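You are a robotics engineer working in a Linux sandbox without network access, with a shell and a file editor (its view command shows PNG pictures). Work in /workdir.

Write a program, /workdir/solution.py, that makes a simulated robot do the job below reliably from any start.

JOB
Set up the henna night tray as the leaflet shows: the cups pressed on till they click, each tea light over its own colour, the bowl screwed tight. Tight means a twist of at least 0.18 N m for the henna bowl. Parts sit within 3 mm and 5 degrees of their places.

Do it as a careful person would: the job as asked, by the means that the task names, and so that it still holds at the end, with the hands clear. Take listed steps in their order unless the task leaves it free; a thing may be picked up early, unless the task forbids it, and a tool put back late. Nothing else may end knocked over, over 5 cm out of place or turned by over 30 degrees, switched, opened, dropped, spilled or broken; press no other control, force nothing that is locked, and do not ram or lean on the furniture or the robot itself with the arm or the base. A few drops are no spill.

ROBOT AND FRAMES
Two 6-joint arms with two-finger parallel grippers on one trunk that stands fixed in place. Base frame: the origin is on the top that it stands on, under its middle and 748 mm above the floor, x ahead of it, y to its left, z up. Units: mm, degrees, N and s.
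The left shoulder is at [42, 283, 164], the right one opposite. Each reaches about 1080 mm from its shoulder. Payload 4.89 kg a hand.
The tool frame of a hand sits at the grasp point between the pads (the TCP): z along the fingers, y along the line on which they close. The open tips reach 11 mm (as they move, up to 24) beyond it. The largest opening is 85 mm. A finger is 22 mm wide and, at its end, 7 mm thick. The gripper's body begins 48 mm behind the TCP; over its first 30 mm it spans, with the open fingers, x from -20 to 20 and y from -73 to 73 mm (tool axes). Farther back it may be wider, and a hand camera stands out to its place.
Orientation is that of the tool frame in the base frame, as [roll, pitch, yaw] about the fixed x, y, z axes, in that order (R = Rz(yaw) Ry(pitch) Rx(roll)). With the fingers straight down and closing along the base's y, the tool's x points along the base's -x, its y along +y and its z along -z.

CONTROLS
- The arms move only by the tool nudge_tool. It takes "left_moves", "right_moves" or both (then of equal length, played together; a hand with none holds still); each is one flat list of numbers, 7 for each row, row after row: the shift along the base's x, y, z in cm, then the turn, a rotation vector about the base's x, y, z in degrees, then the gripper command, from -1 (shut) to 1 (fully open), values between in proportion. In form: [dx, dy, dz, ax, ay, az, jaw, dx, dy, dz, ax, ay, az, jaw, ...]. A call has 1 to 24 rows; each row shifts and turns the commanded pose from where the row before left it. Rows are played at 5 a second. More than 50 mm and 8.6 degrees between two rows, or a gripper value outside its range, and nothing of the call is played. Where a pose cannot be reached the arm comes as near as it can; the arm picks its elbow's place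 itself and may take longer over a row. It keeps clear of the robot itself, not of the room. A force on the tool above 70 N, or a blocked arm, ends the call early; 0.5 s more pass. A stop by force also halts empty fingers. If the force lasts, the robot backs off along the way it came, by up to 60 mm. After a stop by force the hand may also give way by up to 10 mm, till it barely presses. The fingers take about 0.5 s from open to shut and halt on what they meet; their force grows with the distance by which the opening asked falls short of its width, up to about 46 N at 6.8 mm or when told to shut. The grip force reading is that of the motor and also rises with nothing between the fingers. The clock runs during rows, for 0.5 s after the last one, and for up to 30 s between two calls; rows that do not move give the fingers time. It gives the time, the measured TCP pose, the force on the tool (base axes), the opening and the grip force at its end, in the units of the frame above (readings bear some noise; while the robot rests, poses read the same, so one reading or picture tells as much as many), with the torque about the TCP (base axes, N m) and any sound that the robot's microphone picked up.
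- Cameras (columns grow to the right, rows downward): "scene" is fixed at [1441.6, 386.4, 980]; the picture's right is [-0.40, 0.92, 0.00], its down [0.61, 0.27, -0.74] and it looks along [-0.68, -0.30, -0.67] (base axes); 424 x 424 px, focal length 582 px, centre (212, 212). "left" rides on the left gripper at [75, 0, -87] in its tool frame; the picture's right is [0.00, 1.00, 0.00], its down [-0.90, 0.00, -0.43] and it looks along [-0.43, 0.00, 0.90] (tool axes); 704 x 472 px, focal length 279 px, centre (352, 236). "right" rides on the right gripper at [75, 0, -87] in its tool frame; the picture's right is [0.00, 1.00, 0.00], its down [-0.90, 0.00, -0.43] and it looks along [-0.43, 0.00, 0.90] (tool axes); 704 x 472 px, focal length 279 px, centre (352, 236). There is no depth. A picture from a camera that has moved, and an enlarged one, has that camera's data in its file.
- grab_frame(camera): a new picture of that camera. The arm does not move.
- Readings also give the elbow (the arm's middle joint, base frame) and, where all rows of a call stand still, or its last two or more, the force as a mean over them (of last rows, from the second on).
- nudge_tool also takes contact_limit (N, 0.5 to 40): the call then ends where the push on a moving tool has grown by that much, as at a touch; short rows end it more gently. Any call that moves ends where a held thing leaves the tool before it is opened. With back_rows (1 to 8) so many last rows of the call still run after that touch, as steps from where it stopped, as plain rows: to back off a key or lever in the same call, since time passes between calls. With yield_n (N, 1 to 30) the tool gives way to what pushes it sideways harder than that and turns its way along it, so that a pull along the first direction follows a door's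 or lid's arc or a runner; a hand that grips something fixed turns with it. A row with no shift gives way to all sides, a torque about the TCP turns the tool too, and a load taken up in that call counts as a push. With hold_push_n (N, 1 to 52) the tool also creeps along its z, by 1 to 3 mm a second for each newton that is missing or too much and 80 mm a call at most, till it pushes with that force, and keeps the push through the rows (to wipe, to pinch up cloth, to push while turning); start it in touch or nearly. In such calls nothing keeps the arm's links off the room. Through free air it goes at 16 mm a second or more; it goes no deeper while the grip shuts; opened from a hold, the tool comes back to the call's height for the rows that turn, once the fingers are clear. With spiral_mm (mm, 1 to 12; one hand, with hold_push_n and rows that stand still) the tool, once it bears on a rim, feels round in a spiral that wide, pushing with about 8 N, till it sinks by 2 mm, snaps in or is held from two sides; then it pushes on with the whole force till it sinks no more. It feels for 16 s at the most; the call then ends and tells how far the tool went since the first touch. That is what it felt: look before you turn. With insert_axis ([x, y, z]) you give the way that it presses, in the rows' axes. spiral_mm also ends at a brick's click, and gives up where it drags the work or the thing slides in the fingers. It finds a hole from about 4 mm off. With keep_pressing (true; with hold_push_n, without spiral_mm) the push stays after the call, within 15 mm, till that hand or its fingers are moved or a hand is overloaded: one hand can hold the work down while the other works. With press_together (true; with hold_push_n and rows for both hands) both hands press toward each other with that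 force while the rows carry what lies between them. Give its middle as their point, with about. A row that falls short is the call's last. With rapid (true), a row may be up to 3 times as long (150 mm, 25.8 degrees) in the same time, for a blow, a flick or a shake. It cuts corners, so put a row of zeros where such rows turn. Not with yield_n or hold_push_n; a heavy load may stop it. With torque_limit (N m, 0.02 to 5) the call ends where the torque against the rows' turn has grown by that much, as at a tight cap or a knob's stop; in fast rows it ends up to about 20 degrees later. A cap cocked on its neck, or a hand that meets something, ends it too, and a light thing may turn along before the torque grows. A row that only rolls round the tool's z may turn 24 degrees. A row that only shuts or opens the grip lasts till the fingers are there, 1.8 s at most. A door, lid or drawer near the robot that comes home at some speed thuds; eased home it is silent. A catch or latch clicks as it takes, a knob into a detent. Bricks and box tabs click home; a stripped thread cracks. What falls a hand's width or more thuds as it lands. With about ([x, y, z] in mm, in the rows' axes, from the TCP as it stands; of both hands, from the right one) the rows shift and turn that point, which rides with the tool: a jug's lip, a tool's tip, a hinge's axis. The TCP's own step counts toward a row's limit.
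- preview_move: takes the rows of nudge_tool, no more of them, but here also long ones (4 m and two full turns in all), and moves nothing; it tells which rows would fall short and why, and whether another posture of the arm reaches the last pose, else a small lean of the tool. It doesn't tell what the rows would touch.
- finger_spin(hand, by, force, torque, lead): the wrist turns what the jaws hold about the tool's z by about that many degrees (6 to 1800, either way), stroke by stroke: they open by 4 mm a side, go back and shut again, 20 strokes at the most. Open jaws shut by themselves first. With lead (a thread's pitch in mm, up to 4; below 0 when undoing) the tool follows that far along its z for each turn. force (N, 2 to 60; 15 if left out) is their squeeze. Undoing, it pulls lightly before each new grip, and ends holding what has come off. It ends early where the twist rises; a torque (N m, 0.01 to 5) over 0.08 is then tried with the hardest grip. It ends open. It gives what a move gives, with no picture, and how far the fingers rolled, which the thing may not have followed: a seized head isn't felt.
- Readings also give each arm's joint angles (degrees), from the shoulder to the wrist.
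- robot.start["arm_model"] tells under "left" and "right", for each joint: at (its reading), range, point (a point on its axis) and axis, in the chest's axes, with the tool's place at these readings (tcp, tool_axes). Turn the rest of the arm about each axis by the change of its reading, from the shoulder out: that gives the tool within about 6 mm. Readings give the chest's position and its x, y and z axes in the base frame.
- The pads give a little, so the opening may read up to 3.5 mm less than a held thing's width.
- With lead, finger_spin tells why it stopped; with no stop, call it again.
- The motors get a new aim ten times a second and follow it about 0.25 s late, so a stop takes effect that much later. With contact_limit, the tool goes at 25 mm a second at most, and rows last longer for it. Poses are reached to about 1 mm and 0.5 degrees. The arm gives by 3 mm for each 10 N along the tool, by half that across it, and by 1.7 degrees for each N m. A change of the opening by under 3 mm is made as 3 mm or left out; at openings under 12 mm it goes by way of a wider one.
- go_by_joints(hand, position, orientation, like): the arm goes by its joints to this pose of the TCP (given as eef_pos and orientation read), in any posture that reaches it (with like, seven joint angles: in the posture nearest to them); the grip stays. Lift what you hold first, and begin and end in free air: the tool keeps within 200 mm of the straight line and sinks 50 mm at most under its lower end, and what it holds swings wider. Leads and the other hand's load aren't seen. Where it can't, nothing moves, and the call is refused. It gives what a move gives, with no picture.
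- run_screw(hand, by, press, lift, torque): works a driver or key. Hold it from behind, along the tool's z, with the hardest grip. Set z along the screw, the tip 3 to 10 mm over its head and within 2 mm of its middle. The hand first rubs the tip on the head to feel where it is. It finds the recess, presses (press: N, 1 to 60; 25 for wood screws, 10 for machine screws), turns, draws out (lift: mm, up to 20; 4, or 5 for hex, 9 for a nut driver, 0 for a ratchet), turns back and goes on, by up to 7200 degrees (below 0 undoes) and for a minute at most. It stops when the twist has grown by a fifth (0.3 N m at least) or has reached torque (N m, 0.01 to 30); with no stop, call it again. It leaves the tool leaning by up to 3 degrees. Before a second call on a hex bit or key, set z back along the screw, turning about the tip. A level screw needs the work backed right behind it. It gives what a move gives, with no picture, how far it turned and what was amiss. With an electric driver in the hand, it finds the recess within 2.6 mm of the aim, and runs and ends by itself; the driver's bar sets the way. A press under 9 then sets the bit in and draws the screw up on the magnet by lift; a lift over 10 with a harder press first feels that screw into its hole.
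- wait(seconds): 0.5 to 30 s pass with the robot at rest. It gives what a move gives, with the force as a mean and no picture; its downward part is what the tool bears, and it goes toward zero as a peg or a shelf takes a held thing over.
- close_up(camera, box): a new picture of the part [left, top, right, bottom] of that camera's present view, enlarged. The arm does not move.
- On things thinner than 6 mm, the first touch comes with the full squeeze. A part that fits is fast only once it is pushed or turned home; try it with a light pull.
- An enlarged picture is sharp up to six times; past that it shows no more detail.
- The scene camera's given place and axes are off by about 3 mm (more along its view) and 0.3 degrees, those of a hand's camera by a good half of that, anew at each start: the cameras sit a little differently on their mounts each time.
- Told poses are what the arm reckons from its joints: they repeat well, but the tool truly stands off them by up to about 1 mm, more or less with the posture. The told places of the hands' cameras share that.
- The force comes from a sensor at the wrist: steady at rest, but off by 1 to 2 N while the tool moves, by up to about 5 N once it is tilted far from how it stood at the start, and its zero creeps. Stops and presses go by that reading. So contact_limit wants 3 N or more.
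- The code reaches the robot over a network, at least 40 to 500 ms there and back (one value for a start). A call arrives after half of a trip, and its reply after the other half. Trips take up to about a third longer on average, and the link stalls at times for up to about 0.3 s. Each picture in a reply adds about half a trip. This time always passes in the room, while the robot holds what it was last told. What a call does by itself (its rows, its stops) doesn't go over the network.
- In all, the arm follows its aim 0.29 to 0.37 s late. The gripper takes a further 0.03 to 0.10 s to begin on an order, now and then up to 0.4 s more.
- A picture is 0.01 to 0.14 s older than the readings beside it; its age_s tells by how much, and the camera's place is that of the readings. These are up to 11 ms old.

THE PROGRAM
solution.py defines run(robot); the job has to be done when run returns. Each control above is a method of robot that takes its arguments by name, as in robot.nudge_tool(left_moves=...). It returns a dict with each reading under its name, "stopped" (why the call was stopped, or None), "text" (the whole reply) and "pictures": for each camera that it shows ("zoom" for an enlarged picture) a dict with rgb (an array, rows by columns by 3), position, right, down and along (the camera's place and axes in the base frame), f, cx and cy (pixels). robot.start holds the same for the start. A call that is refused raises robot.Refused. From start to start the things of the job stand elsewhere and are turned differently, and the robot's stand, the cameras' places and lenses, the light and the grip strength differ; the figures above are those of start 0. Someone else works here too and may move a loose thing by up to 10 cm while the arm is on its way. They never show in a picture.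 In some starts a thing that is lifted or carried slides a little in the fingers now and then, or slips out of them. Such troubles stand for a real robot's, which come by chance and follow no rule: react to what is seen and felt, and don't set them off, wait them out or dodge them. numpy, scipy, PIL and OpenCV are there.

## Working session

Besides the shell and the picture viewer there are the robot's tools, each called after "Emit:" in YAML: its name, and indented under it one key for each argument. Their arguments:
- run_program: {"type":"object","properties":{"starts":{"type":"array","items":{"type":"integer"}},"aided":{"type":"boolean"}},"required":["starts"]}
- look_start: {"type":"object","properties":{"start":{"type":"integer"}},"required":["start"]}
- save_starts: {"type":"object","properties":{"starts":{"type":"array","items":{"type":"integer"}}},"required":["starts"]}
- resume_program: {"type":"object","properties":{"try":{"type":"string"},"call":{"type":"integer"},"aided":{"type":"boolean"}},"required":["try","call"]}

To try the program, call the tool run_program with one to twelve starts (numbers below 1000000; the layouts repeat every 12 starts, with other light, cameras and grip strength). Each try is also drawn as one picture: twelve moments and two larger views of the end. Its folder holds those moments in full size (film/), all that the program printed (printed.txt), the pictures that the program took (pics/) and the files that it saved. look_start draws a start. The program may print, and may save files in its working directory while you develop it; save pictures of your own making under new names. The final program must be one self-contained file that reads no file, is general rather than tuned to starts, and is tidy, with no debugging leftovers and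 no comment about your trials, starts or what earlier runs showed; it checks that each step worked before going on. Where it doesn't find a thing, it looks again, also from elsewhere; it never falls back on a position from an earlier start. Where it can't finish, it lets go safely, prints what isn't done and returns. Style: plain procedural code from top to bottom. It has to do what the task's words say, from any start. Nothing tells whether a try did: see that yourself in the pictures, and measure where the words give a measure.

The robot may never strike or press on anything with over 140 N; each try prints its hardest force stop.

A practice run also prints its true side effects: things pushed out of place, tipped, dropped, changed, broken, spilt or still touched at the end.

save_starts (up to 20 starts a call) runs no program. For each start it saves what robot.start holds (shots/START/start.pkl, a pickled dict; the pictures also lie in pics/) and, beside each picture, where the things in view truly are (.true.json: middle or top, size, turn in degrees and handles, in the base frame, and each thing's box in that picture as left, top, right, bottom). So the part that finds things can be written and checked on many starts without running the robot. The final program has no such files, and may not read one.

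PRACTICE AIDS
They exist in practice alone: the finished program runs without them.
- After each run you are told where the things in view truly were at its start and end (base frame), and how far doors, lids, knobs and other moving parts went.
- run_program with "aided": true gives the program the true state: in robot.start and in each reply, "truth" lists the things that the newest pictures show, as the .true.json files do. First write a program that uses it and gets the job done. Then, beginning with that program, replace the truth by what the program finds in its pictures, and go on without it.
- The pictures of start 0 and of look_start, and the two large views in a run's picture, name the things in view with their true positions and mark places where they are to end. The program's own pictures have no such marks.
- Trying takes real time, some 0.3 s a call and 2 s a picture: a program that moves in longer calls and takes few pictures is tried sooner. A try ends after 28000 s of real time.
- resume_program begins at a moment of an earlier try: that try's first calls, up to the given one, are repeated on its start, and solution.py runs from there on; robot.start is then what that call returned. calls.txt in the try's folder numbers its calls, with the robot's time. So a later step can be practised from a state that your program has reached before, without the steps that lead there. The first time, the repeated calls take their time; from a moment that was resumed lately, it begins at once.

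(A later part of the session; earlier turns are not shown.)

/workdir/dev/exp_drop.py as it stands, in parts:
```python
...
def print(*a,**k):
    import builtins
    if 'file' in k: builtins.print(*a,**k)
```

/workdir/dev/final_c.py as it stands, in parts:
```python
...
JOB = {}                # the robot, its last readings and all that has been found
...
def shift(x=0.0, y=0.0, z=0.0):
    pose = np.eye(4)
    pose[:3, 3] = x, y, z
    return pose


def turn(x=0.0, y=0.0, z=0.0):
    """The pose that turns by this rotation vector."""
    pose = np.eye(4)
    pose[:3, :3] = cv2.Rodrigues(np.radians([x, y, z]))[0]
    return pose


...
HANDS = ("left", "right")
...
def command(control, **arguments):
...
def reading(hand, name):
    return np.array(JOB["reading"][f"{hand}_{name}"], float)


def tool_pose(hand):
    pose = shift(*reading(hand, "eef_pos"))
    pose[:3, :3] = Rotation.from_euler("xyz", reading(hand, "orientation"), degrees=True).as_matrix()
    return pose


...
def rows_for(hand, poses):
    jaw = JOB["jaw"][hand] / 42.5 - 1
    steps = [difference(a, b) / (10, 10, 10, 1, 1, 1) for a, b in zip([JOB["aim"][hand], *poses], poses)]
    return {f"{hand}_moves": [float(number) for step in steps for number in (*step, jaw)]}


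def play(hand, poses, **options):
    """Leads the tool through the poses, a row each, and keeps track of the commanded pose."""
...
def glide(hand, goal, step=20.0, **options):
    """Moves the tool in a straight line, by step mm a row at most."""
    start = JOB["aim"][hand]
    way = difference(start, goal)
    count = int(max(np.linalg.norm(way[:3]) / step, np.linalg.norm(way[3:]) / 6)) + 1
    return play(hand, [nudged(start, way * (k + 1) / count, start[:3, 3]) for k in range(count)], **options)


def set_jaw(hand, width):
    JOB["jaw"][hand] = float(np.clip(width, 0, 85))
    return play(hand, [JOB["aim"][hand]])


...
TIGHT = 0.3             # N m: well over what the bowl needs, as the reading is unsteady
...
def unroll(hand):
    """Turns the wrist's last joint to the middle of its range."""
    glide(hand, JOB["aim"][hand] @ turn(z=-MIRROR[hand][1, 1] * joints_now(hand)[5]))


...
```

```bash
cd /workdir; cat src/70_survey.py; cat dev/c210.py; cat dev/hooks.py | head -120; cat dev/exp_main.py
```

```text
# ---------------------------------------------------------------- the tray, the leaflet, the mats

LEVEL = (20, 20, 10, 1e-3, 1e-3, 10)     # the slack of a thing that is known to stand level
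ON_TABLE = (8, 8, 1e-3, 1e-3, 1e-3, 3)
FREE = (20, 20, 10, 10, 10, 10)
CLOSE = (2, 1.5, 1, 0.7, 0.5, 0.5)       # the reaches of a fit that begins close to its goal


def spot_tray(view, middle, half):
    """The tray's rough pose from its colours, and how well they agree (0 to 1)."""
    points, rgb, _ = overhead(view, middle, half, 3)
    span = np.arange(-129, 130, 3)
    x, y = np.meshgrid(span, span)

    def share(colour, where):
        kernel = np.float32(where / where.sum())
        return cv2.filter2D(masks[colour], -1, kernel, borderType=cv2.BORDER_CONSTANT)

    masks = {colour: np.float32(has_colour(rgb, colour)) for colour in ("pink", "green", "yellow")}
    best = (None, -1.0)
    for yaw in bearing(JOB["tray"][:3, 0]) + np.arange(-90, 90, 3):
        reach = [apart((x, y), PEG_RING * heading(yaw + 45 + 90 * k)) for k in range(4)]
        ring = (np.abs(np.hypot(x, y) - 102) < 24) & (np.min(reach, axis=0) > 36)
        score = (share("pink", np.minimum(reach[0], reach[2]) < 33)
                 + share("green", np.minimum(reach[1], reach[3]) < 33) + share("yellow", ring)) / 3
        if score.max() > best[1]:
            best = shift(*points.reshape(-1, 3)[score.argmax()]) @ turn(z=yaw), score.max()
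    return best


def fit_tray(view, rough):
    """The tray's pose and support in a view, from a pose that may be some mm off."""
    eye, best = view["eye"][:3, 3], (rough, 0.0)
    nearer = unit(eye - rough[:3, 3])
    for rise, yaw, x, y in itertools.product((0, 8, -8), (0, 2.5, -2.5), (0, 4, -4), (0, 4, -4)):
        start = shift(*(rise * nearer + (x, y, 0))) @ rough @ turn(z=yaw)
        best = best_of([best, fit("tray", start, [view], LEVEL, (5, 4, 3, 3, 2, 1.5, 1, 0.7))])
        if best[1] > 0.7:
            break
    return best


def spot_leaflet(views):
    """The leaflet's rough pose: where, facing the tray, paper best fills its outline."""
    inside, outside = (leaflet_edges(inset, 40)[:, :3] for inset in (10, -10))
    papers = [cv2.blur(np.where(view["clear"], np.float32(has_colour(view["rgb"], "paper")) - 0.5, 0), (3, 3))
              for view in views]
    places = np.array(list(itertools.product(range(-250, 251, 10), range(120, 380, 8), [0])))
    foot, best = JOB["tray"] @ shift(z=-FLOOR), (None, -np.inf)
    for yaw in range(0, 360, 3):
        facing = foot @ turn(z=yaw)
        score = sum(sign * sample(paper, project(view, apply(facing, places[:, None] + border))).mean(axis=1)
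                    for view, paper in zip(views, papers) for sign, border in ((1, inside), (-1, outside)))
        if score.max() > best[1]:
            best = facing @ shift(*places[score.argmax()]), score.max()
    return best[0]


def leaflet_blocks(pose):
    sheet = pose @ turn(x=LEAFLET_SLOPE) @ shift(y=LEAFLET_HEIGHT / 2)
    return {"sheet": block(-3, 1, 0, LEAFLET_WIDTH / 2 + 2, LEAFLET_HEIGHT / 2 + 2, sheet),
            "foot": block(0, 2, 0, LEAFLET_WIDTH / 2, LEAFLET_FOOT / 2, pose @ shift(y=LEAFLET_FOOT / 2))}


def set_leaflet(pose):
    JOB["leaflet"] = pose
    JOB["fixtures"].update(leaflet_blocks(pose))


def find_leaflet(views):
    set_leaflet(fit("leaflet", spot_leaflet(views), views, ON_TABLE, (10, 8, 6, 4, 3, 2))[0])


def find_mats(views):
    """The blue mats near the tray, as blocks."""
    middle, tint, mats = apply(JOB["tray"], (0, 0, MAT - FLOOR)), 0, []
    for view in views:
        points, rgb, seen = overhead(view, middle, 560, 2)
        rgb = cv2.blur(rgb, (3, 3))
        tint = np.maximum(tint, rgb @ (-0.7, 0, 1) * (has_colour(rgb, "blue") & seen))
    blue = ndimage.binary_opening(tint > 0, iterations=3)
    labels, count = ndimage.label(ndimage.binary_closing(blue, iterations=3))
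    for patch in sorted((labels == k + 1 for k in range(count)), key=np.sum, reverse=True):
        patch = ndimage.binary_opening(patch & (tint > 0.6 * np.median(tint[patch])), iterations=5)
        if patch.sum() > 2500 and len(mats) < 2:
            (x, y), sides, yaw = cv2.minAreaRect(np.float32(points[patch][:, :2]))
            if apart((x, y), middle) < 450:
                pose = shift(x, y, JOB["table"]) @ turn(z=yaw)
                mats.append(block(0, MAT, 0, sides[0] / 2 + 5, sides[1] / 2 + 5, pose))
    JOB["mats"] = mats
    JOB["fixtures"].update(enumerate(mats))


def set_tray(pose):
    """Takes up a new pose of the tray; the parts that are set on it go along."""
    for part in JOB["parts"]:
        if part["state"] == "set":
            part["pose"] = pose @ np.linalg.inv(JOB["tray"]) @ part["pose"]
    JOB["tray"] = pose


def calibrate(camera, sights):
    """Finds how the camera sits on its mount, from pairs of a view and the tray's pose in it.

    The hands' cameras also settle where the tray is; the scene camera has to agree with that.
    """
    tray, marks, seen = JOB["tray"], MODELS["tray"]["edges"][::12, :3], []
    if camera == "scene":
        slack = (*[1e-2] * 6, 3, 3, 5, 0.3, 0.3, 0.3)
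    else:
        slack = (*LEVEL, 2, 2, 2.5, 0.15, 0.15, 0.15)
    for view, pose in sights:
        pose, _ = fit("tray", pose, [view], FREE, (1, 0.7, 0.5, 0.5))
        seen.append((view["told"], apply(np.linalg.inv(view["eye"]) @ pose, marks)))

    def unpack(numbers):
        numbers = numbers * slack
        return nudged(tray, numbers[:6], tray[:3, 3]), shift(*numbers[6:9]) @ turn(*numbers[9:])

    def misses(numbers):
        pose, mount = unpack(numbers)
        gaps = [apply(told @ mount, local) - apply(pose, marks) for told, local in seen]
        return np.r_[np.ravel(gaps), 0.4 * numbers]

    result = least_squares(misses, np.zeros(12))
    if np.sqrt(np.mean(result.fun[:-12] ** 2)) > 1.2:
        raise Setback(f"the {camera} camera's sights of the tray disagree")
    pose, JOB["mount"][camera] = unpack(result.x)
    set_tray(pose)
    JOB["table"] = pose[2, 3] - FLOOR


def calibrate_hand(hand):
    """Looks at the tray with the hand turned and leaning in several ways."""
    park(OTHER[hand])
    sights = []
    for swing, lean in ((-95, 0), (-30, 22), (30, -22), (95, 0)):
        middle = JOB["tray"][:3, 3]
        yaw = bearing(apply(MIRROR[hand], SHOULDER) - middle) + swing
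        room = surroundings(hand)
        poses = (shift(*middle) @ turn(*share * lean * JOB["leaflet"][:3, 1])
                 @ pointing_down((0, 0, height), yaw) @ shift(-25)
                 for share in (1, 0.6, 0) for height in (160, 200, 260))
        pose = next((pose for pose in poses if clearance(room, hand, pose, 85) > 12), None)
        if pose is None:
            continue
        travel(hand, pose)
        view = look(hand)
        tray, borne = fit_tray(view, spot_tray(view, middle, 300)[0])
        if borne > 0.5:
            set_tray(tray)
            sights.append((view, tray))
    if len(sights) < 2:
        raise Setback(f"the {hand} camera did not get a good sight of the tray")
    calibrate(hand, sights)


def calibrate_scene():
    middle = JOB["tray"][:3, 3]
    view = look("scene", middle, 150)
    tray, borne = fit_tray(view, spot_tray(view, middle, 200)[0])
    if borne < 0.4:
        raise Setback("the scene camera did not get a good sight of the tray")
    calibrate("scene", [(view, tray)])


def find_tray():
    """Looks all over the table for the tray, if need be with the hands turned; gives the views."""
    for swing in (0, 70, -140, 70):
        for hand in HANDS:
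            raise_hand(hand, swing)
        views = [look(camera) for camera in ("scene", *HANDS)]
        tray, agreement = best_of(spot_tray(view, np.array([450, 0, 0]), 600) for view in views)
        if agreement > 0.3:
            JOB["tray"], JOB["table"] = tray, tray[2, 3] - FLOOR
            return views
    raise Setback("the tray is not in sight")


def get_bearings():
    """Finds the tray, the leaflet and the mats, and calibrates the three cameras."""
    views = find_tray()
    find_leaflet(views)
    hands = sorted(HANDS, key=lambda hand: -apart(apply(MIRROR[hand], SHOULDER), JOB["leaflet"][:3, 3]))
    calibrate_hand(hands[0])
    park(hands[0])
    calibrate_scene()
    views[0] = look("scene")
    find_mats(views[:1])
    calibrate_hand(hands[1])
    find_leaflet([{**view, "eye": view["told"] @ JOB["mount"][view["camera"]]} for view in views])
    JOB["leaflet home"] = JOB["leaflet"]


def viewpoints(middle, radius, height):
    """Poses from which a hand's camera overlooks a round patch, with the share that it sees."""
    span = np.linspace(-radius, radius, 9)
    spots = middle + np.array([(x, y, 0) for x in span for y in span if np.hypot(x, y) <= radius])
    for hand in HANDS:
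        room = surroundings(hand, other_joints=rest_joints(OTHER[hand]))
        for yaw, aside in itertools.product(range(0, 360, 30), ((0, 0), (0, 90), (0, -90), (-70, 0))):
            pose = pointing_down(middle + height * UP, yaw) @ shift(*aside)
            if clearance(room, hand, pose, 85) > 8:
                bodies = robot_bodies(hand, joints_for(hand, pose))
                view = screened(blank_view(hand, pose @ HAND_CAMERA), bodies)
                yield hand, pose, in_sight(view, spots).mean()


def overlook(middle, radius, height=240):
    """Views of a round patch: two from a hand's camera at different places, and the scene's."""
    options, views, eyes = list(viewpoints(middle, 0.85 * radius, height)), [], []

    def merit(option):
        hand, pose, share = option
        spread = min([140] + [apart((pose @ HAND_CAMERA)[:3, 3], eye) for eye in eyes])
        effort = np.abs(joints_for(hand, pose) - joints_now(hand)) @ (1, 1, 1, 0, 0, 0.3)
        return share + spread / 300 - effort / 1500

    while options and len(views) < 2:
        hand, pose, _ = options.pop(int(np.argmax([merit(option) for option in options])))
        park(OTHER[hand])
        JOB["jaw"][hand] = 85.0
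        travel(hand, pose)
        views.append(look(hand, middle, radius))
        eyes.append(views[-1]["eye"][:3, 3])
    drawings = apply(JOB["leaflet"], leaflet_edges(25)[:, :3])
    return [screened(view, [drawings]) for view in views + [look("scene", middle, radius)]]

from vz import *
def setup():
    JOB.clear(); JOB.update(load('runs/044_start210/ck_10.pk')[0]); JOB['barred']={h:[] for h in HANDS}
    part=next(p for p in JOB['parts'] if p['kind']=='bowl'); part['play']=PLAY; return part
if __name__=='__main__':
    part=setup(); print(pp(part['pose']),JOB['table'],pp(JOB['leaflet']))
    for p in JOB['parts']:
        if p['kind']=='cone': print(pp(p['pose']))
    for k,b in JOB['fixtures'].items(): print(k,pp(b[0]),np.round(b[1:]))
    rooms=rooms_round(part)
    for hand in HANDS:
      for hold in HOLDS['bowl']:
        for lean in range(max(hold[3],0),169,12):
            R=[]
            for yaw in range(0,360,15):
                for side in (1,-1):
                    grip=grip_for(hold,yaw,side*lean); tool=part['pose']@np.linalg.inv(grip); w=hold[0]
                    R.append((min([why(rooms[hand],hand,tool,w)]+[why(rooms[hand],hand,shift(z=r)@tool,w+9) for r in (0,45)]),yaw,side,round(180-tilt_of(tool))))
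            b=max(R)
            if b[0][0]>-25: print(hand,hold[1],lean,b,sum(r[0][0]>0 for r in R))

# ======== dev hooks
import pickle as _pk, time as _time, sys as _sys, traceback as _tb
_D={'n':0,'v':0,'t0':_time.time(),'log':None}
np.set_printoptions(suppress=True,linewidth=200,precision=2)
def pp(pose): return '%s t%.1f/%.0f y%.1f'%(pose[:3,3].round(1).tolist(),tilt_of(pose),bearing(pose[:3,2]),bearing(pose[:3,0]))
def log(*a):
    if _D['log'] is None: _D['log']=open('log.txt','w',buffering=1)
    print('[%d v%d %.0fs r%.0f]'%(_D['n'],_D['v'],JOB.get('reading',{}).get('time_s',0),_time.time()-_D['t0']),*a,file=_D['log'])
def _short(x):
    if isinstance(x,np.ndarray): return pp(x) if x.shape==(4,4) else (str(x.round(2).tolist()) if x.size<9 else 'arr')
    if isinstance(x,dict): return ('v%d'%x.get('id',-1) if 'rgb' in x else '<%s %s %s %s>'%(x['kind'],x.get('colour') or '',x.get('state'),pp(x['pose'])) if 'kind' in x else 'reply' if 'text' in x else '{'+', '.join(f'{k}:{_short(v)}' for k,v in list(x.items())[:8])+'}')
    if isinstance(x,(list,tuple)): return '('+', '.join(map(_short,x[:8]))+')'
    if isinstance(x,(float,np.floating)): return '%.2f'%x
    if callable(x): return x.__name__
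    return str(x)
def _state(): return {k:v for k,v in JOB.items() if k not in('robot',)}
_command=command
def command(control,**kw):
    _D['n']+=1
    r=_command(control,**kw)
    if 'left_eef_pos' in r:
        h=kw.get('hand') or ('left' if 'left_moves' in kw else 'right' if 'right_moves' in kw else _D.get('h','left')); _D['h']=h
        extra=[l[:230] for l in r['text'].split('\n') if not l.startswith(('time_s','left_','right_','chest','left joints','right joints'))]
        extra=[l.replace('the force on the tool changed by as much as was asked','TOUCH').replace("; the commanded pose now lies on the row's line, as far along as the tool got",'') for l in extra]
        log('   .',control[:6],h[0],len(kw.get(h+'_moves',[]))//7,{k:v for k,v in kw.items() if 'moves' not in k and k!='hand'} or '',r[h+'_eef_pos'],r[h+'_orientation'],'F',r[h+'_contact_force'],'Mz',r[h+'_moment'][2],'w',r[h+'_width'],r[h+'_finger_force'],extra or '')
    return r
_look=look
def look(*a,**kw):
    v=_look(*a,**kw); _D['v']+=1; v['id']=_D['v']
    d={k:x for k,x in v.items() if k not in('slopes','rgb','clear')}
    d['png']=cv2.imencode('.png',v['rgb'])[1]; d['cpng']=cv2.imencode('.png',v['clear'])[1]; d['job']=_state(); d['call']=_D['n']
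    _pk.dump(d,open('v%03d.pk'%_D['v'],'wb'))
    return v
def _wrap(name):
    f=globals().get(name)
    if f is None: return
    def g(*a,**kw):
        if name in _ENTER: log('>',name,_short(a))
        try: r=f(*a,**kw)
        except Exception as e:
            if not getattr(e,'_logged',0): log('!!',name,repr(e), '' if isinstance(e,Setback) else _tb.format_exc()); e._logged=1
            raise
        if r is not None or name not in _ENTER: log('=',name,_short(a),'->',_short(r),('borne %.2f'%JOB.pop('borne') if 'borne' in JOB else ''),pp(JOB['tray']) if name=='measure_tray' else pp(a[0]['grip']) if name=='measure_grip' else '')
        return r
    g.__name__=name
    globals()[name]=g
_fit0=fit
def fit(*a,**k):
    r=_fit0(*a,**k); JOB['borne']=max(r[1],JOB.get('borne',0)) if _D.get('lastkind')==a[0] else r[1]; _D['lastkind']=a[0]; return r
_is_seated=is_seated
def is_seated(p):
    r=_is_seated(p); log('SEAT',r,p['kind'],offset_of(p),round(tilt_of(p['pose']),2),round(JOB.pop('borne',0),2)); return r
_insert=insert
def insert(p):
    _insert(p); log('LOWER',offset_of(p))
_detect=detect
def detect(*a):
    r=_detect(*a)
    for m,p in r: p['merit']=m
    return r
_ENTER='make_room put_leaflet_back put_down line_up back_off calibrate_hand overlook pick set_aside mount_part press_cup screw_bowl seek let_go put_back'.split()
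for _n in _ENTER+'spot_tray fit_tray calibrate travel_ choose_grasp measure measure_grip measure_tray seat_error take_stock measure_leaflet tighten'.split(): _wrap(_n)

def checkpoint(name):
    _pk.dump((_state(),_D['n'],_D['v']),open('ck_%s.pk'%name,'wb')); log('CHECKPOINT',name,'call',_D['n'])
def restore(robot,path):
    st,_D['n'],_D['v']=_pk.loads(path); JOB.update(st); JOB['robot']=robot; JOB['last seen']=JOB.get('last seen') if isinstance(JOB.get('last seen'),dict) else {}
_cmd2=command
def command(control,**kw):
    if _time.time()-_D['t0']>2100: raise RuntimeError('dev time guard')
    return _cmd2(control,**kw)

_persist=persist
def persist(action,*a):
    if 'CK' in globals() and (action.__name__ in('get_bearings','survey') or action.__name__=='carry_out' and not FROM<=a[0]<TO): return True
    r=_persist(action,*a)
    if action.__name__=='survey':
        for p in JOB['parts']: log(_short(p),p['merit'])
    if r and action.__name__ in('survey','carry_out'): checkpoint(str(a[0]+1) if a else '0')
    return r
_begin=begin
def begin(robot):
    restore(robot,CK) if 'CK' in globals() else _begin(robot)
_run=run
def run(robot):
    try: _run(robot)
    except Exception as e: log('!! CRASH',_tb.format_exc()); return
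    log('END leaflet',difference(JOB['leaflet home'],JOB['leaflet']))
```

```bash
cd /workdir; grep -n "finger_spin" -B3 -A22 runs/043_start213/calls.txt | cut -c1-200 | head -70; ls runs/043_start213 runs/043_start213/film; cat runs/043_start213/printed.txt; grep -h finger runs/044_start213/log.txt | cut -c1-700
```

```text
247-247 468.7 s close_up
248-248 472.0 s nudge_tool
249-249 474.5 s nudge_tool
250:250 541.3 s finger_spin
251-251 542.5 s nudge_tool
252-252 546.6 s nudge_tool
253:253 598.1 s finger_spin
254-254 599.1 s nudge_tool
255-255 602.2 s nudge_tool
256-256 602.3 s close_up
257-257 602.4 s grab_frame
258-258 604.7 s nudge_tool
259-259 605.9 s nudge_tool
260-260 606.8 s nudge_tool
261-261 607.7 s nudge_tool
262-262 609.3 s nudge_tool
263-263 610.8 s nudge_tool
264-264 613.8 s nudge_tool
265-265 613.9 s close_up
266-266 616.8 s nudge_tool
267-267 616.9 s close_up
268-268 618.2 s nudge_tool
269-269 619.4 s nudge_tool
270-270 623.9 s nudge_tool
271-271 623.9 s close_up
272-272 625.2 s nudge_tool
273-273 626.3 s nudge_tool
274-274 628.2 s nudge_tool
275-275 629.3 s nudge_tool
runs/043_start213:
calls.txt
film
film.png
pics
printed.txt
solution.py

runs/043_start213/film:
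00_0s.png
01_33s.png
02_56s.png
03_117s.png
04_147s.png
05_185s.png
06_220s.png
07_275s.png
08_344s.png
09_431s.png
10_631s.png
11_766s.png
[248 v70 538s r949]    . finger l 0 {'by': 1000, 'force': 25, 'torque': 0.15, 'lead': 1.0} [382.4, 24.5, 123.9] [179.3, 0.5, 44.7] F [0.2, 0.2, 0.1] Mz 0.01 w 67.3 0.2 ['fingers rolled: 1000.0', 'strokes: 7']
[251 v70 586s r1053]    . finger l 0 {'by': 1000, 'force': 25, 'torque': 0.15, 'lead': 1.0} [380.9, 25.1, 122.0] [-179.5, 0.8, 102.0] F [0.2, 0.5, 0.3] Mz 0.01 w 68.4 0.1 ['fingers rolled: 457.0', 'strokes: 5', 'stopped: the twist at the wrist rose to the torque asked for']
```

```bash
cd /workdir; cat > solution.py <<'EOF'
def run(robot):
    s=robot.start
    print(s["text"])
EOF
for f in runs/04[23]_*/calls.txt; do awk -v f=$f '/finger_spin/{printf "%s %.1f | ", (n++?"":f), $2-p} {p=$2} END{print ""}' $f; done; grep -h -A12 "stopped: the twist" runs/044_start2{13,11}/log.txt | cut -c1-220
```

```text
runs/042_start147/calls.txt 63.0 |  37.9 | 
runs/042_start160/calls.txt 66.3 |  40.6 | 
runs/042_start164/calls.txt 64.9 |  39.6 | 
runs/042_start176/calls.txt 67.0 |  41.3 | 
runs/043_start204/calls.txt 65.8 |  40.9 | 
runs/043_start205/calls.txt 64.3 |  37.6 | 
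runs/043_start208/calls.txt 64.8 |  39.7 | 
runs/043_start209/calls.txt 64.7 |  38.2 | 

runs/043_start211/calls.txt 67.3 |  38.6 | 
runs/043_start213/calls.txt 66.8 |  51.5 | 
runs/043_start214/calls.txt 65.2 |  39.3 | 
runs/043_start215/calls.txt 66.8 |  40.9 | 
[251 v70 586s r1053]    . finger l 0 {'by': 1000, 'force': 25, 'torque': 0.15, 'lead': 1.0} [380.9, 25.1, 122.0] [-179.5, 0.8, 102.0] F [0.2, 0.5, 0.3] Mz 0.01 w 68.4 0.1 ['fingers rolled: 457.0', 'strokes: 5', 'stopped:
[252 v70 587s r1054]    . nudge_ l 1  [380.9, 25.1, 122.0] [-179.5, 0.8, 102.0] F [0.4, 0.2, 0.1] Mz 0.0 w 73.2 0.1 
[253 v70 590s r1056]    . nudge_ l 8  [381.0, 25.1, 121.8] [-179.1, 0.3, 144.8] F [-0.1, 0.7, -0.4] Mz 0.01 w 73.2 0.0 
[254 v71 590s r1057] = measure_tray (v71) -> None borne 0.90 [381.2, 24.6, -1.5] t0.0/-147 y43.2
[254 v71 590s r1057] SEAT True bowl [-0.11 -0.15 -0.34] 0.0 0.92
[255 v71 592s r1062]    . nudge_ l 1  [380.8, 24.9, 122.1] [-179.3, 0.3, 145.0] F [-0.7, -0.6, -0.1] Mz 0.08 w 54.3 48.5 
[256 v71 593s r1065]    . nudge_ l 2  [380.9, 24.9, 122.0] [-179.4, 0.3, 145.1] F [-1.7, -0.3, 4.5] Mz -0.11 w 54.3 49.0 
[257 v71 594s r1067]    . nudge_ l 1  [380.9, 24.8, 121.9] [-179.5, 0.2, 143.7] F [0.0, 0.7, 4.3] Mz 0.26 w 54.3 48.5 
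[258 v71 595s r1070]    . nudge_ l 1  [380.9, 24.8, 121.9] [-179.6, 0.2, 141.8] F [-0.6, 0.9, 5.1] Mz 0.45 w 54.3 49.4 
[259 v71 596s r1073]    . nudge_ l 1  [380.9, 24.8, 121.8] [-179.5, 0.1, 139.9] F [-2.0, -0.6, 5.5] Mz 0.29 w 54.3 49.4 
[259 v71 596s r1073] = tighten (left) -> True  
[260 v71 597s r1076]    . nudge_ l 1  [381.0, 24.8, 121.7] [-179.6, 0.1, 139.9] F [0.0, 0.2, 0.3] Mz 0.01 w 73.2 0.0 
[261 v71 599s r1077]    . nudge_ l 4  [380.9, 25.0, 158.9] [-178.9, 0.4, 138.9] F [0.0, 0.0, -0.3] Mz -0.01 w 73.2 0.1 
--
[300 v82 790s r1153]    . finger r 0 {'by': 1000, 'force': 25, 'torque': 0.15, 'lead': 1.0} [339.6, 41.5, 122.4] [-179.7, -0.8, -171.6] F [-0.4, -0.1, 0.7] Mz 0.01 w 67.6 0.1 ['fingers rolled: 455.0', 'strokes: 5', 'stop
[301 v82 792s r1154]    . nudge_ r 1  [339.6, 41.4, 122.3] [-179.7, -0.8, -171.7] F [-0.2, -0.1, 0.6] Mz 0.01 w 73.6 0.0 
[302 v82 794s r1156]    . nudge_ r 7  [339.7, 41.4, 122.2] [179.7, -0.7, -135.6] F [-0.4, -0.4, 0.0] Mz 0.02 w 73.6 0.1 
[303 v83 794s r1157] = measure_tray (v83) -> None borne 0.91 [338.1, 41.8, -1.4] t0.0/39 y48.2
[303 v83 794s r1157] SEAT True bowl [ 0.67  0.11 -0.45] 0.0 0.85
[304 v83 797s r1161]    . nudge_ r 1  [339.6, 41.5, 122.3] [179.7, -0.7, -135.7] F [1.2, -1.3, 0.6] Mz -0.21 w 54.7 41.2 
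[305 v83 798s r1165]    . nudge_ r 2  [339.6, 41.5, 122.1] [179.7, -0.7, -135.7] F [-2.0, 0.0, 5.6] Mz 0.05 w 54.7 40.7 
[306 v83 800s r1169]    . nudge_ r 1  [339.6, 41.5, 122.0] [179.7, -0.7, -136.9] F [-2.4, -1.1, 4.7] Mz 0.55 w 54.7 40.7 
[307 v83 801s r1172]    . nudge_ r 1  [339.6, 41.6, 121.9] [179.7, -0.7, -138.7] F [-2.2, -0.2, 4.0] Mz 0.54 w 54.7 41.2 
[307 v83 801s r1172] = tighten (right) -> True  
[308 v83 803s r1177]    . nudge_ r 1  [339.4, 41.8, 121.6] [179.7, -0.7, -139.2] F [-0.5, -0.7, -0.6] Mz 0.01 w 72.9 0.0 
[309 v83 805s r1179]    . nudge_ r 4  [339.5, 41.6, 160.4] [179.7, -0.7, -139.7] F [0.1, 0.2, -0.5] Mz -0.02 w 72.9 0.1 
[309 v83 805s r1179] CHECKPOINT 11 call 309
```

Emit:
resume_program:
  try: "043_start213"
  call: 252

```text
start 213: the program ran to its end; ended at 547 s after 0 calls; force stops 0; side effects: none; picture: runs/045_start213/film.png
truly, at the start (base frame, mm): henna tray middle [384.0, 23.0, 40.0], turned 44.0 degrees; turned pillar middle [653.0, 253.0, 33.0], turned 67.0 degrees; cone carrier middle [618.0, 122.0, 11.0], turned -29.0 degrees; domed lid middle [292.0, -212.0, 21.0], turned 36.0 degrees; bridal henna cone middle [467.0, 239.0, 62.0], turned 45.0 degrees; tea light middle [176.0, -169.0, 10.0], turned 3.0 degrees; bridal henna cone middle [502.0, 274.0, 62.0], turned 45.0 degrees; tea light middle [121.0, -308.0, 10.0], turned 139.0 degrees; bridal henna cone middle [538.0, 309.0, 62.0], turned 45.0 degrees; tea light middle [209.0, -218.0, 10.0], turned 119.0 degrees; bridal henna cone middle [573.0, 344.0, 62.0], turned 45.0 degrees; tea light middle [280.0, -134.0, 10.0], turned -70.0 degrees; henna bowl middle [747.0, 188.0, 22.0], turned 51.0 degrees; candle cup middle [45.0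, -139.0, 14.0], turned -54.0 degrees; candle cup middle [108.0, -93.0, 14.0], turned -54.0 degrees; candle cup middle [165.0, -19.0, 14.0], turned -50.0 degrees
truly, at the end (base frame, mm): henna tray middle [383.0, 23.0, 40.0], turned 44.0 degrees; turned pillar middle [382.0, 24.0, 30.0], turned 35.0 degrees; cone carrier middle [383.0, 23.0, 70.0], turned -46.0 degrees; domed lid middle [292.0, -212.0, 21.0], turned 36.0 degrees; bridal henna cone middle [467.0, 239.0, 62.0], turned 45.0 degrees; tea light middle [383.0, 121.0, 23.0], turned 107.0 degrees; bridal henna cone middle [502.0, 274.0, 62.0], turned 45.0 degrees; tea light middle [481.0, 23.0, 23.0], turned -132.0 degrees; bridal henna cone middle [538.0, 309.0, 62.0], turned 45.0 degrees; tea light middle [381.0, -75.0, 23.0], turned -137.0 degrees; bridal henna cone middle [573.0, 344.0, 62.0], turned 45.0 degrees; tea light middle [285.0, 25.0, 23.0], turned -131.0 degrees; henna bowl middle [383.0, 23.0, 100.0], turned 101.0 degrees; candle cup middle [481.0, 22.0, 11.0], turned -114.0 degrees; candle cup middle [285.0, 25.0, 11.0], turned -54.0 degrees; candle cup middle [384.0, 121.0, 11.0], turned -110.0 degrees
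time_s: 546.6
left_eef_pos: [382.6, 23.7, 124.2]
left_orientation: [-179.8, 0.0, 144.3]
left_contact_force: [-0.2, 0.5, 0.2]
left_moment: [-0.06, -0.01, 0.02]
left_width: 73.2
left_finger_force: 0.0
left_joint angles: [35.6, 9.1, 0.0, 114.7, 123.7, 89.8, -0.1]
left_elbow: [110.1, 375.1, 583.9]
right_eef_pos: [-91.5, -277.1, 708.5]
right_orientation: [-179.7, -0.1, -83.3]
right_contact_force: [0.4, 0.6, -0.3]
right_moment: [-0.07, 0.07, 0.01]
right_width: 0.0
right_finger_force: 36.8
right_joint angles: [97.2, -10.0, 0.0, 30.1, 20.0, 90.3, 0.5]
right_elbow: [62.0, -493.9, 583.1]
left joints allow a turn about the tool's z of: [170.0, -170.0]
chest position: [0.0, 0.0, 164.0]
chest axes: [[1.0, 0.0, 0.0], [0.0, 1.0, 0.0], [0.0, 0.0, 1.0]]
```

```bash
cd /workdir; cat > solution.py <<'EOF'
def run(robot):
    r=robot.finger_spin(hand="left",by=1000,force=25,torque=0.15,lead=1.0)
    print([l for l in r["text"].split("\n") if not l.startswith(("right","chest","left_j","left_el"))])
EOF
```

```text
(no output)
```

Emit:
resume_program:
  try: "043_start213"
  call: 252

```text
start 213: the program ran to its end; ended at 598 s after 1 calls; force stops 0; side effects: none; picture: runs/046_start213/film.png
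truly, at the start (base frame, mm): henna tray middle [384.0, 23.0, 40.0], turned 44.0 degrees; turned pillar middle [653.0, 253.0, 33.0], turned 67.0 degrees; cone carrier middle [618.0, 122.0, 11.0], turned -29.0 degrees; domed lid middle [292.0, -212.0, 21.0], turned 36.0 degrees; bridal henna cone middle [467.0, 239.0, 62.0], turned 45.0 degrees; tea light middle [176.0, -169.0, 10.0], turned 3.0 degrees; bridal henna cone middle [502.0, 274.0, 62.0], turned 45.0 degrees; tea light middle [121.0, -308.0, 10.0], turned 139.0 degrees; bridal henna cone middle [538.0, 309.0, 62.0], turned 45.0 degrees; tea light middle [209.0, -218.0, 10.0], turned 119.0 degrees; bridal henna cone middle [573.0, 344.0, 62.0], turned 45.0 degrees; tea light middle [280.0, -134.0, 10.0], turned -70.0 degrees; henna bowl middle [747.0, 188.0, 22.0], turned 51.0 degrees; candle cup middle [45.0, -139.0, 14.0], turned -54.0 degrees; candle cup middle [108.0, -93.0, 14.0], turned -54.0 degrees; candle cup middle [165.0, -19.0, 14.0], turned -50.0 degrees
truly, at the end (base frame, mm): henna tray middle [381.0, 25.0, 40.0], turned -30.0 degrees; turned pillar middle [381.0, 26.0, 29.0], turned -39.0 degrees; cone carrier middle [381.0, 25.0, 69.0], turned -120.0 degrees; domed lid middle [292.0, -212.0, 21.0], turned 36.0 degrees; bridal henna cone middle [467.0, 239.0, 62.0], turned 45.0 degrees; tea light middle [476.0, 51.0, 23.0], turned 33.0 degrees; bridal henna cone middle [502.0, 274.0, 62.0], turned 45.0 degrees; tea light middle [407.0, -70.0, 23.0], turned 154.0 degrees; bridal henna cone middle [538.0, 309.0, 62.0], turned 45.0 degrees; tea light middle [286.0, -1.0, 23.0], turned 149.0 degrees; bridal henna cone middle [573.0, 344.0, 62.0], turned 45.0 degrees; tea light middle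 [355.0, 120.0, 23.0], turned 156.0 degrees; henna bowl middle [381.0, 25.0, 98.0], turned -84.0 degrees; candle cup middle [407.0, -70.0, 11.0], turned 172.0 degrees; candle cup middle [355.0, 119.0, 11.0], turned -128.0 degrees; candle cup middle [475.0, 51.0, 11.0], turned 176.0 degrees
['time_s: 598.1', 'left_eef_pos: [381.1, 25.5, 119.0]', 'left_orientation: [-179.9, -0.3, 76.6]', 'left_contact_force: [0.0, 0.8, 0.2]', 'left_mean force: [0.19, 0.6, 0.02]', 'left_moment: [-0.11, 0.01, 0.02]', 'left_width: 68.8', 'left_finger_force: 0.0', 'fingers rolled: 510.0', 'strokes: 7', 'stopped: the twist at the wrist rose to the torque asked for']
```

```bash
cd /workdir; cat > solution.py <<'EOF'
def run(robot):
    r=robot.finger_spin(hand="left",by=1000,force=25,torque=0.08,lead=1.0)
    print([l for l in r["text"].split("\n") if not l.startswith(("right","chest","left_j","left_el"))])
EOF
grep -h "'torque'" runs/0[0-2]*/log.txt | grep -o "'torque': [0-9.]*" | sort | uniq -c;  grep -H "finger . 0" runs/*/log.txt | grep -v "'torque': 0.15" | cut -c1-330 | head -20
```

```text
     93 'torque': 0.15
      6 'torque': 0.25
runs/012_start15/log.txt:[258 v75 555s r576]    . finger l 0 {'by': 1800, 'force': 25, 'torque': 0.25, 'lead': 1} [483.2, 23.8, 126.8] [180.0, 0.2, -0.6] F [-0.5, -0.9, 0.3] Mz -0.02 w 67.9 0.1 ['fingers rolled: 1050.0', 'strokes: 7']
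runs/013_start15/log.txt:[258 v76 522s r410]    . finger l 0 {'by': 360, 'force': 25, 'torque': 0.25, 'lead': 2.5} [483.3, 25.5, 125.2] [-179.5, 0.5, 150.0] F [-0.4, -0.2, 1.3] Mz -0.01 w 68.4 0.2 ['fingers rolled: 360.0', 'strokes: 4']
runs/013_start15/log.txt:[260 v77 554s r466]    . finger l 0 {'by': 360, 'force': 25, 'torque': 0.25, 'lead': 2.5} [483.0, 25.4, 124.2] [-179.8, 0.4, 149.8] F [-0.6, -0.5, 1.3] Mz -0.02 w 67.9 0.1 ['fingers rolled: 360.0', 'strokes: 4']
runs/013_start15/log.txt:[262 v78 586s r529]    . finger l 0 {'by': 360, 'force': 25, 'torque': 0.25, 'lead': 2.5} [482.4, 25.8, 123.2] [-179.6, 0.3, 150.0] F [-0.8, -0.6, 0.6] Mz -0.01 w 67.9 0.1 ['fingers rolled: 360.0', 'strokes: 4']
runs/013_start15/log.txt:[264 v79 617s r590]    . finger l 0 {'by': 360, 'force': 25, 'torque': 0.25, 'lead': 2.5} [481.8, 26.3, 122.6] [-179.6, 0.3, 150.4] F [0.0, 0.5, 1.0] Mz 0.0 w 67.9 0.0 ['fingers rolled: 360.0', 'strokes: 4']
runs/015_start15/log.txt:[266 v76 629s r26]    . finger l 0 {'by': 300, 'force': 25, 'torque': 0.25, 'lead': 1} [481.2, 26.0, 122.9] [-180.0, 0.4, 129.5] F [-0.2, 0.8, 1.5] Mz 0.0 w 67.2 0.1 ['fingers rolled: 18.0', 'strokes: 2', 'stopped: the twist at the wrist rose to the torque asked for']
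```

Emit:
resume_program:
  try: "043_start213"
  call: 252

```text
start 213: the program ran to its end; ended at 586 s after 1 calls; force stops 0; side effects: none; picture: runs/047_start213/film.png
truly, at the start (base frame, mm): henna tray middle [384.0, 23.0, 40.0], turned 44.0 degrees; turned pillar middle [653.0, 253.0, 33.0], turned 67.0 degrees; cone carrier middle [618.0, 122.0, 11.0], turned -29.0 degrees; domed lid middle [292.0, -212.0, 21.0], turned 36.0 degrees; bridal henna cone middle [467.0, 239.0, 62.0], turned 45.0 degrees; tea light middle [176.0, -169.0, 10.0], turned 3.0 degrees; bridal henna cone middle [502.0, 274.0, 62.0], turned 45.0 degrees; tea light middle [121.0, -308.0, 10.0], turned 139.0 degrees; bridal henna cone middle [538.0, 309.0, 62.0], turned 45.0 degrees; tea light middle [209.0, -218.0, 10.0], turned 119.0 degrees; bridal henna cone middle [573.0, 344.0, 62.0], turned 45.0 degrees; tea light middle [280.0, -134.0, 10.0], turned -70.0 degrees; henna bowl middle [747.0, 188.0, 22.0], turned 51.0 degrees; candle cup middle [45.0, -139.0, 14.0], turned -54.0 degrees; candle cup middle [108.0, -93.0, 14.0], turned -54.0 degrees; candle cup middle [165.0, -19.0, 14.0], turned -50.0 degrees
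truly, at the end (base frame, mm): henna tray middle [381.0, 25.0, 40.0], turned 44.0 degrees; turned pillar middle [381.0, 25.0, 30.0], turned 35.0 degrees; cone carrier middle [382.0, 25.0, 69.0], turned -46.0 degrees; domed lid middle [292.0, -212.0, 21.0], turned 36.0 degrees; bridal henna cone middle [467.0, 239.0, 62.0], turned 45.0 degrees; tea light middle [382.0, 122.0, 23.0], turned 107.0 degrees; bridal henna cone middle [502.0, 274.0, 62.0], turned 45.0 degrees; tea light middle [479.0, 24.0, 23.0], turned -132.0 degrees; bridal henna cone middle [538.0, 309.0, 62.0], turned 45.0 degrees; tea light middle [380.0, -74.0, 23.0], turned -137.0 degrees; bridal henna cone middle [573.0, 344.0, 62.0], turned 45.0 degrees; tea light middle [284.0, 26.0, 23.0], turned -131.0 degrees; henna bowl middle [381.0, 25.0, 98.0], turned 12.0 degrees; candle cup middle [479.0, 24.0, 11.0], turned -114.0 degrees; candle cup middle [283.0, 26.0, 11.0], turned -54.0 degrees; candle cup middle [383.0, 123.0, 11.0], turned -110.0 degrees
['time_s: 586.0', 'left_eef_pos: [381.7, 24.6, 122.6]', 'left_orientation: [-179.9, -0.3, 114.6]', 'left_contact_force: [-0.3, 0.7, -0.2]', 'left_mean force: [-0.27, 0.29, -0.01]', 'left_moment: [-0.08, -0.04, 0.01]', 'left_width: 68.0', 'left_finger_force: 0.0', 'fingers rolled: 427.0', 'strokes: 5', 'stopped: the twist at the wrist rose to the torque asked for']
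```

```bash
cd /workdir; cat > dev/exp_spin.py <<'EOF'

def run(robot):
    JOB.update(robot=robot, reading=robot.start, parts=[], jaw=dict.fromkeys(HANDS, 73.0))
    JOB["aim"] = {hand: tool_pose(hand) for hand in HANDS}
    hand=min(HANDS,key=lambda h: JOB["aim"][h][2,3])
    r=command("finger_spin", hand=hand, by=1000, force=25, torque=0.08, lead=1.0)
    print(r["text"].split("\n")[-3:])
    JOB["aim"][hand] = tool_pose(hand); set_jaw(hand,73); unroll(hand)
    idle = reading(hand, "moment")[2]
    set_jaw(hand, 0)
    glide(hand, shift(z=-2.5) @ JOB["aim"][hand], 1.5)
    twists=[0,0]
    while len(twists) < 30 and np.mean(twists[-3:]) < TIGHT:
        play(hand, [shift(z=-0.1) @ JOB["aim"][hand] @ turn(z=2)])
        twists.append(max(reading(hand, "moment")[2] - idle, 0))
        print(reading(hand,"orientation")[2],round(twists[-1],2),reading(hand,"contact_force")[2])
    set_jaw(hand,73)
EOF
./mk dev/exp_spin.py
```

```text
2121 solution.py
```

Emit:
resume_program:
  try: "043_start213"
  call: 252

```text
start 213: the program ran to its end; ended at 600 s after 13 calls; force stops 0; side effects: none; picture: runs/048_start213/film.png
truly, at the start (base frame, mm): henna tray middle [384.0, 23.0, 40.0], turned 44.0 degrees; turned pillar middle [653.0, 253.0, 33.0], turned 67.0 degrees; cone carrier middle [618.0, 122.0, 11.0], turned -29.0 degrees; domed lid middle [292.0, -212.0, 21.0], turned 36.0 degrees; bridal henna cone middle [467.0, 239.0, 62.0], turned 45.0 degrees; tea light middle [176.0, -169.0, 10.0], turned 3.0 degrees; bridal henna cone middle [502.0, 274.0, 62.0], turned 45.0 degrees; tea light middle [121.0, -308.0, 10.0], turned 139.0 degrees; bridal henna cone middle [538.0, 309.0, 62.0], turned 45.0 degrees; tea light middle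 [209.0, -218.0, 10.0], turned 119.0 degrees; bridal henna cone middle [573.0, 344.0, 62.0], turned 45.0 degrees; tea light middle [280.0, -134.0, 10.0], turned -70.0 degrees; henna bowl middle [747.0, 188.0, 22.0], turned 51.0 degrees; candle cup middle [45.0, -139.0, 14.0], turned -54.0 degrees; candle cup middle [108.0, -93.0, 14.0], turned -54.0 degrees; candle cup middle [165.0, -19.0, 14.0], turned -50.0 degrees
truly, at the end (base frame, mm): henna tray middle [381.0, 25.0, 40.0], turned 44.0 degrees; turned pillar middle [381.0, 25.0, 29.0], turned 35.0 degrees; cone carrier middle [381.0, 25.0, 69.0], turned -46.0 degrees; domed lid middle [292.0, -212.0, 21.0], turned 36.0 degrees; bridal henna cone middle [467.0, 239.0, 62.0], turned 45.0 degrees; tea light middle [382.0, 122.0, 23.0], turned 107.0 degrees; bridal henna cone middle [502.0, 274.0, 62.0], turned 45.0 degrees; tea light middle [479.0, 24.0, 23.0], turned -132.0 degrees; bridal henna cone middle [538.0, 309.0, 62.0], turned 45.0 degrees; tea light middle [380.0, -74.0, 23.0], turned -137.0 degrees; bridal henna cone middle [573.0, 344.0, 62.0], turned 45.0 degrees; tea light middle [283.0, 26.0, 23.0], turned -131.0 degrees; henna bowl middle [381.0, 25.0, 98.0], turned 0.0 degrees; candle cup middle [479.0, 24.0, 11.0], turned -114.0 degrees; candle cup middle [283.0, 26.0, 11.0], turned -54.0 degrees; candle cup middle [383.0, 123.0, 11.0], turned -110.0 degrees
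['fingers rolled: 427.0', 'strokes: 5', 'stopped: the twist at the wrist rose to the torque asked for']
142.4 0.15 6.1
140.8 0.22 5.9
138.9 0.28 5.4
136.9 0.24 4.7
134.9 0.07 4.9
133.1 0.37 5.6
131.1 0.52 5.9
```

```bash
cd /workdir; cat runs/048_start213/printed.txt
```

```text
['fingers rolled: 427.0', 'strokes: 5', 'stopped: the twist at the wrist rose to the torque asked for']
142.4 0.15 6.1
140.8 0.22 5.9
138.9 0.28 5.4
136.9 0.24 4.7
134.9 0.07 4.9
133.1 0.37 5.6
131.1 0.52 5.9
```

```bash
cd /workdir; cat > dev/exp_spin.py <<'EOF'

def run(robot):
    JOB.update(robot=robot, reading=robot.start, parts=[], jaw=dict.fromkeys(HANDS, 73.0))
    JOB["aim"] = {hand: tool_pose(hand) for hand in HANDS}
    hand=min(HANDS,key=lambda h: JOB["aim"][h][2,3])
    r=command("finger_spin", hand=hand, by=1000, force=25, torque=0.08, lead=1.0)
    print(r["text"].split("\n")[-3:])
    JOB["aim"][hand] = tool_pose(hand); set_jaw(hand,73); unroll(hand)
    def show():
        m=[reading(hand,"moment")[2]]
        for _ in range(5):
            command("wait",seconds=0.5); m.append(reading(hand,"moment")[2])
        print(reading(hand,"orientation")[2],np.round(m,2),round(np.mean(m),2),reading(hand,"contact_force")[2])
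    show()
    set_jaw(hand, 0); show()
    glide(hand, shift(z=-2.5) @ JOB["aim"][hand], 1.5); show()
    for _ in range(20):
        play(hand, [shift(z=-0.1) @ JOB["aim"][hand] @ turn(z=2)]); show()
    set_jaw(hand,73); show()
EOF
./mk dev/exp_spin.py
```

```text
2123 solution.py
```

Emit:
resume_program:
  try: "043_start213"
  call: 252

```text
start 213: the program ran to its end; ended at 740 s after 146 calls; force stops 0; side effects: none; picture: runs/049_start213/film.png
truly, at the start (base frame, mm): henna tray middle [384.0, 23.0, 40.0], turned 44.0 degrees; turned pillar middle [653.0, 253.0, 33.0], turned 67.0 degrees; cone carrier middle [618.0, 122.0, 11.0], turned -29.0 degrees; domed lid middle [292.0, -212.0, 21.0], turned 36.0 degrees; bridal henna cone middle [467.0, 239.0, 62.0], turned 45.0 degrees; tea light middle [176.0, -169.0, 10.0], turned 3.0 degrees; bridal henna cone middle [502.0, 274.0, 62.0], turned 45.0 degrees; tea light middle [121.0, -308.0, 10.0], turned 139.0 degrees; bridal henna cone middle [538.0, 309.0, 62.0], turned 45.0 degrees; tea light middle [209.0, -218.0, 10.0], turned 119.0 degrees; bridal henna cone middle [573.0, 344.0, 62.0], turned 45.0 degrees; tea light middle [280.0, -134.0, 10.0], turned -70.0 degrees; henna bowl middle [747.0, 188.0, 22.0], turned 51.0 degrees; candle cup middle [45.0, -139.0, 14.0], turned -54.0 degrees; candle cup middle [108.0, -93.0, 14.0], turned -54.0 degrees; candle cup middle [165.0, -19.0, 14.0], turned -50.0 degrees
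truly, at the end (base frame, mm): henna tray middle [381.0, 24.0, 40.0], turned 31.0 degrees; turned pillar middle [381.0, 25.0, 29.0], turned 22.0 degrees; cone carrier middle [381.0, 24.0, 69.0], turned -59.0 degrees; domed lid middle [292.0, -212.0, 21.0], turned 36.0 degrees; bridal henna cone middle [467.0, 239.0, 62.0], turned 45.0 degrees; tea light middle [404.0, 119.0, 23.0], turned 94.0 degrees; bridal henna cone middle [502.0, 274.0, 62.0], turned 45.0 degrees; tea light middle [476.0, 1.0, 23.0], turned -145.0 degrees; bridal henna cone middle [538.0, 309.0, 62.0], turned 45.0 degrees; tea light middle [357.0, -71.0, 23.0], turned -150.0 degrees; bridal henna cone middle [573.0, 344.0, 62.0], turned 45.0 degrees; tea light middle [286.0, 48.0, 23.0], turned -144.0 degrees; henna bowl middle [381.0, 24.0, 98.0], turned -18.0 degrees; candle cup middle [476.0, 1.0, 11.0], turned -128.0 degrees; candle cup middle [286.0, 48.0, 11.0], turned -67.0 degrees; candle cup middle [405.0, 120.0, 11.0], turned -123.0 degrees
['fingers rolled: 427.0', 'strokes: 5', 'stopped: the twist at the wrist rose to the torque asked for']
144.3 [0.01 0.01 0.01 0.01 0.01 0.01] 0.01 0.4
144.3 [-0.08  0.14  0.11 -0.14 -0.01  0.13] 0.02 0.2
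144.3 [-0.13 -0.13 -0.13 -0.12 -0.11 -0.13] -0.12 3.5
142.4 [ 0.12 -0.07  0.12  0.14 -0.09 -0.15] 0.01 1.1
140.4 [-0.12  0.07 -0.13  0.17 -0.18  0.2 ] 0.0 1.5
138.3 [0.09 0.2  0.24 0.17 0.19 0.24] 0.19 0.1
136.1 [ 0.22  0.26 -0.24  0.2   0.05 -0.21] 0.05 0.5
134.3 [-0.02 -0.19  0.32 -0.25  0.08  0.24] 0.03 0.0
132.4 [0.18 0.24 0.21 0.28 0.21 0.3 ] 0.24 0.7
130.4 [ 0.37 -0.32  0.22 -0.24  0.07 -0.17] -0.01 0.1
128.2 [-0.31 -0.12 -0.06  0.13  0.22 -0.2 ] -0.06 0.8
126.3 [ 0.15 -0.17  0.14  0.32  0.31  0.35] 0.18 0.4
124.3 [ 0.47  0.   -0.39 -0.29 -0.28 -0.28] -0.13 -0.1
122.5 [ 0.23 -0.27  0.3  -0.31  0.1   0.08] 0.02 -0.1
120.6 [ 0.29 -0.11 -0.22  0.11  0.4   0.27] 0.12 0.5
118.5 [ 0.38  0.43  0.22 -0.34 -0.18  0.13] 0.11 0.7
116.7 [ 0.51  0.2  -0.16  0.04  0.42  0.38] 0.23 0.5
114.6 [ 0.44 -0.33  0.25  0.29  0.45  0.13] 0.2 1.0
112.6 [ 0.44  0.04  0.14 -0.08 -0.12 -0.12] 0.05 2.6
110.5 [ 0.42  0.04 -0.1   0.25  0.42  0.43] 0.24 0.3
108.6 [ 0.29  0.27  0.17  0.17 -0.01 -0.22] 0.11 0.7
106.6 [ 0.6   0.14 -0.04 -0.04  0.06  0.24] 0.16 0.2
104.6 [ 0.4   0.37  0.07 -0.16 -0.08 -0.01] 0.1 1.3
104.6 [0.01 0.02 0.01 0.01 0.01 0.01] 0.01 0.7
```

```bash
cd /workdir; cat runs/049_start213/printed.txt
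```

```text
['fingers rolled: 427.0', 'strokes: 5', 'stopped: the twist at the wrist rose to the torque asked for']
144.3 [0.01 0.01 0.01 0.01 0.01 0.01] 0.01 0.4
144.3 [-0.08  0.14  0.11 -0.14 -0.01  0.13] 0.02 0.2
144.3 [-0.13 -0.13 -0.13 -0.12 -0.11 -0.13] -0.12 3.5
142.4 [ 0.12 -0.07  0.12  0.14 -0.09 -0.15] 0.01 1.1
140.4 [-0.12  0.07 -0.13  0.17 -0.18  0.2 ] 0.0 1.5
138.3 [0.09 0.2  0.24 0.17 0.19 0.24] 0.19 0.1
136.1 [ 0.22  0.26 -0.24  0.2   0.05 -0.21] 0.05 0.5
134.3 [-0.02 -0.19  0.32 -0.25  0.08  0.24] 0.03 0.0
132.4 [0.18 0.24 0.21 0.28 0.21 0.3 ] 0.24 0.7
130.4 [ 0.37 -0.32  0.22 -0.24  0.07 -0.17] -0.01 0.1
128.2 [-0.31 -0.12 -0.06  0.13  0.22 -0.2 ] -0.06 0.8
126.3 [ 0.15 -0.17  0.14  0.32  0.31  0.35] 0.18 0.4
124.3 [ 0.47  0.   -0.39 -0.29 -0.28 -0.28] -0.13 -0.1
122.5 [ 0.23 -0.27  0.3  -0.31  0.1   0.08] 0.02 -0.1
120.6 [ 0.29 -0.11 -0.22  0.11  0.4   0.27] 0.12 0.5
118.5 [ 0.38  0.43  0.22 -0.34 -0.18  0.13] 0.11 0.7
116.7 [ 0.51  0.2  -0.16  0.04  0.42  0.38] 0.23 0.5
114.6 [ 0.44 -0.33  0.25  0.29  0.45  0.13] 0.2 1.0
112.6 [ 0.44  0.04  0.14 -0.08 -0.12 -0.12] 0.05 2.6
110.5 [ 0.42  0.04 -0.1   0.25  0.42  0.43] 0.24 0.3
108.6 [ 0.29  0.27  0.17  0.17 -0.01 -0.22] 0.11 0.7
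106.6 [ 0.6   0.14 -0.04 -0.04  0.06  0.24] 0.16 0.2
104.6 [ 0.4   0.37  0.07 -0.16 -0.08 -0.01] 0.1 1.3
104.6 [0.01 0.02 0.01 0.01 0.01 0.01] 0.01 0.7
```

```bash
cd /workdir; cat > dev/exp_spin.py <<'EOF'

def run(robot):
    JOB.update(robot=robot, reading=robot.start, parts=[], jaw=dict.fromkeys(HANDS, 73.0))
    JOB["aim"] = {hand: tool_pose(hand) for hand in HANDS}
    hand=min(HANDS,key=lambda h: JOB["aim"][h][2,3])
    r=command("finger_spin", hand=hand, by=1000, force=25, torque=0.08, lead=1.0)
    print(r["text"].split("\n")[-3:])
    JOB["aim"][hand] = tool_pose(hand); set_jaw(hand,73); unroll(hand)
    def show(n=0):
        m=[reading(hand,"moment")[2]]
        for _ in range(n):
            command("wait",seconds=0.5); m.append(reading(hand,"moment")[2])
        print(reading(hand,"eef_pos"),reading(hand,"orientation")[2],np.round(m,2),reading(hand,"contact_force"),reading(hand,"width"),reading(hand,"finger_force"),JOB["reading"]["stopped"],JOB["reading"].get("heard"))
    show()
    set_jaw(hand, 53); show(4)
    for k in range(16):
        command("nudge_tool",**rows_for(hand,[JOB["aim"][hand] @ turn(z=3)]),hold_push_n=10); show(2*(k%4==3))
    set_jaw(hand,73); show()
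EOF
./mk dev/exp_spin.py
```

```text
2122 solution.py
```

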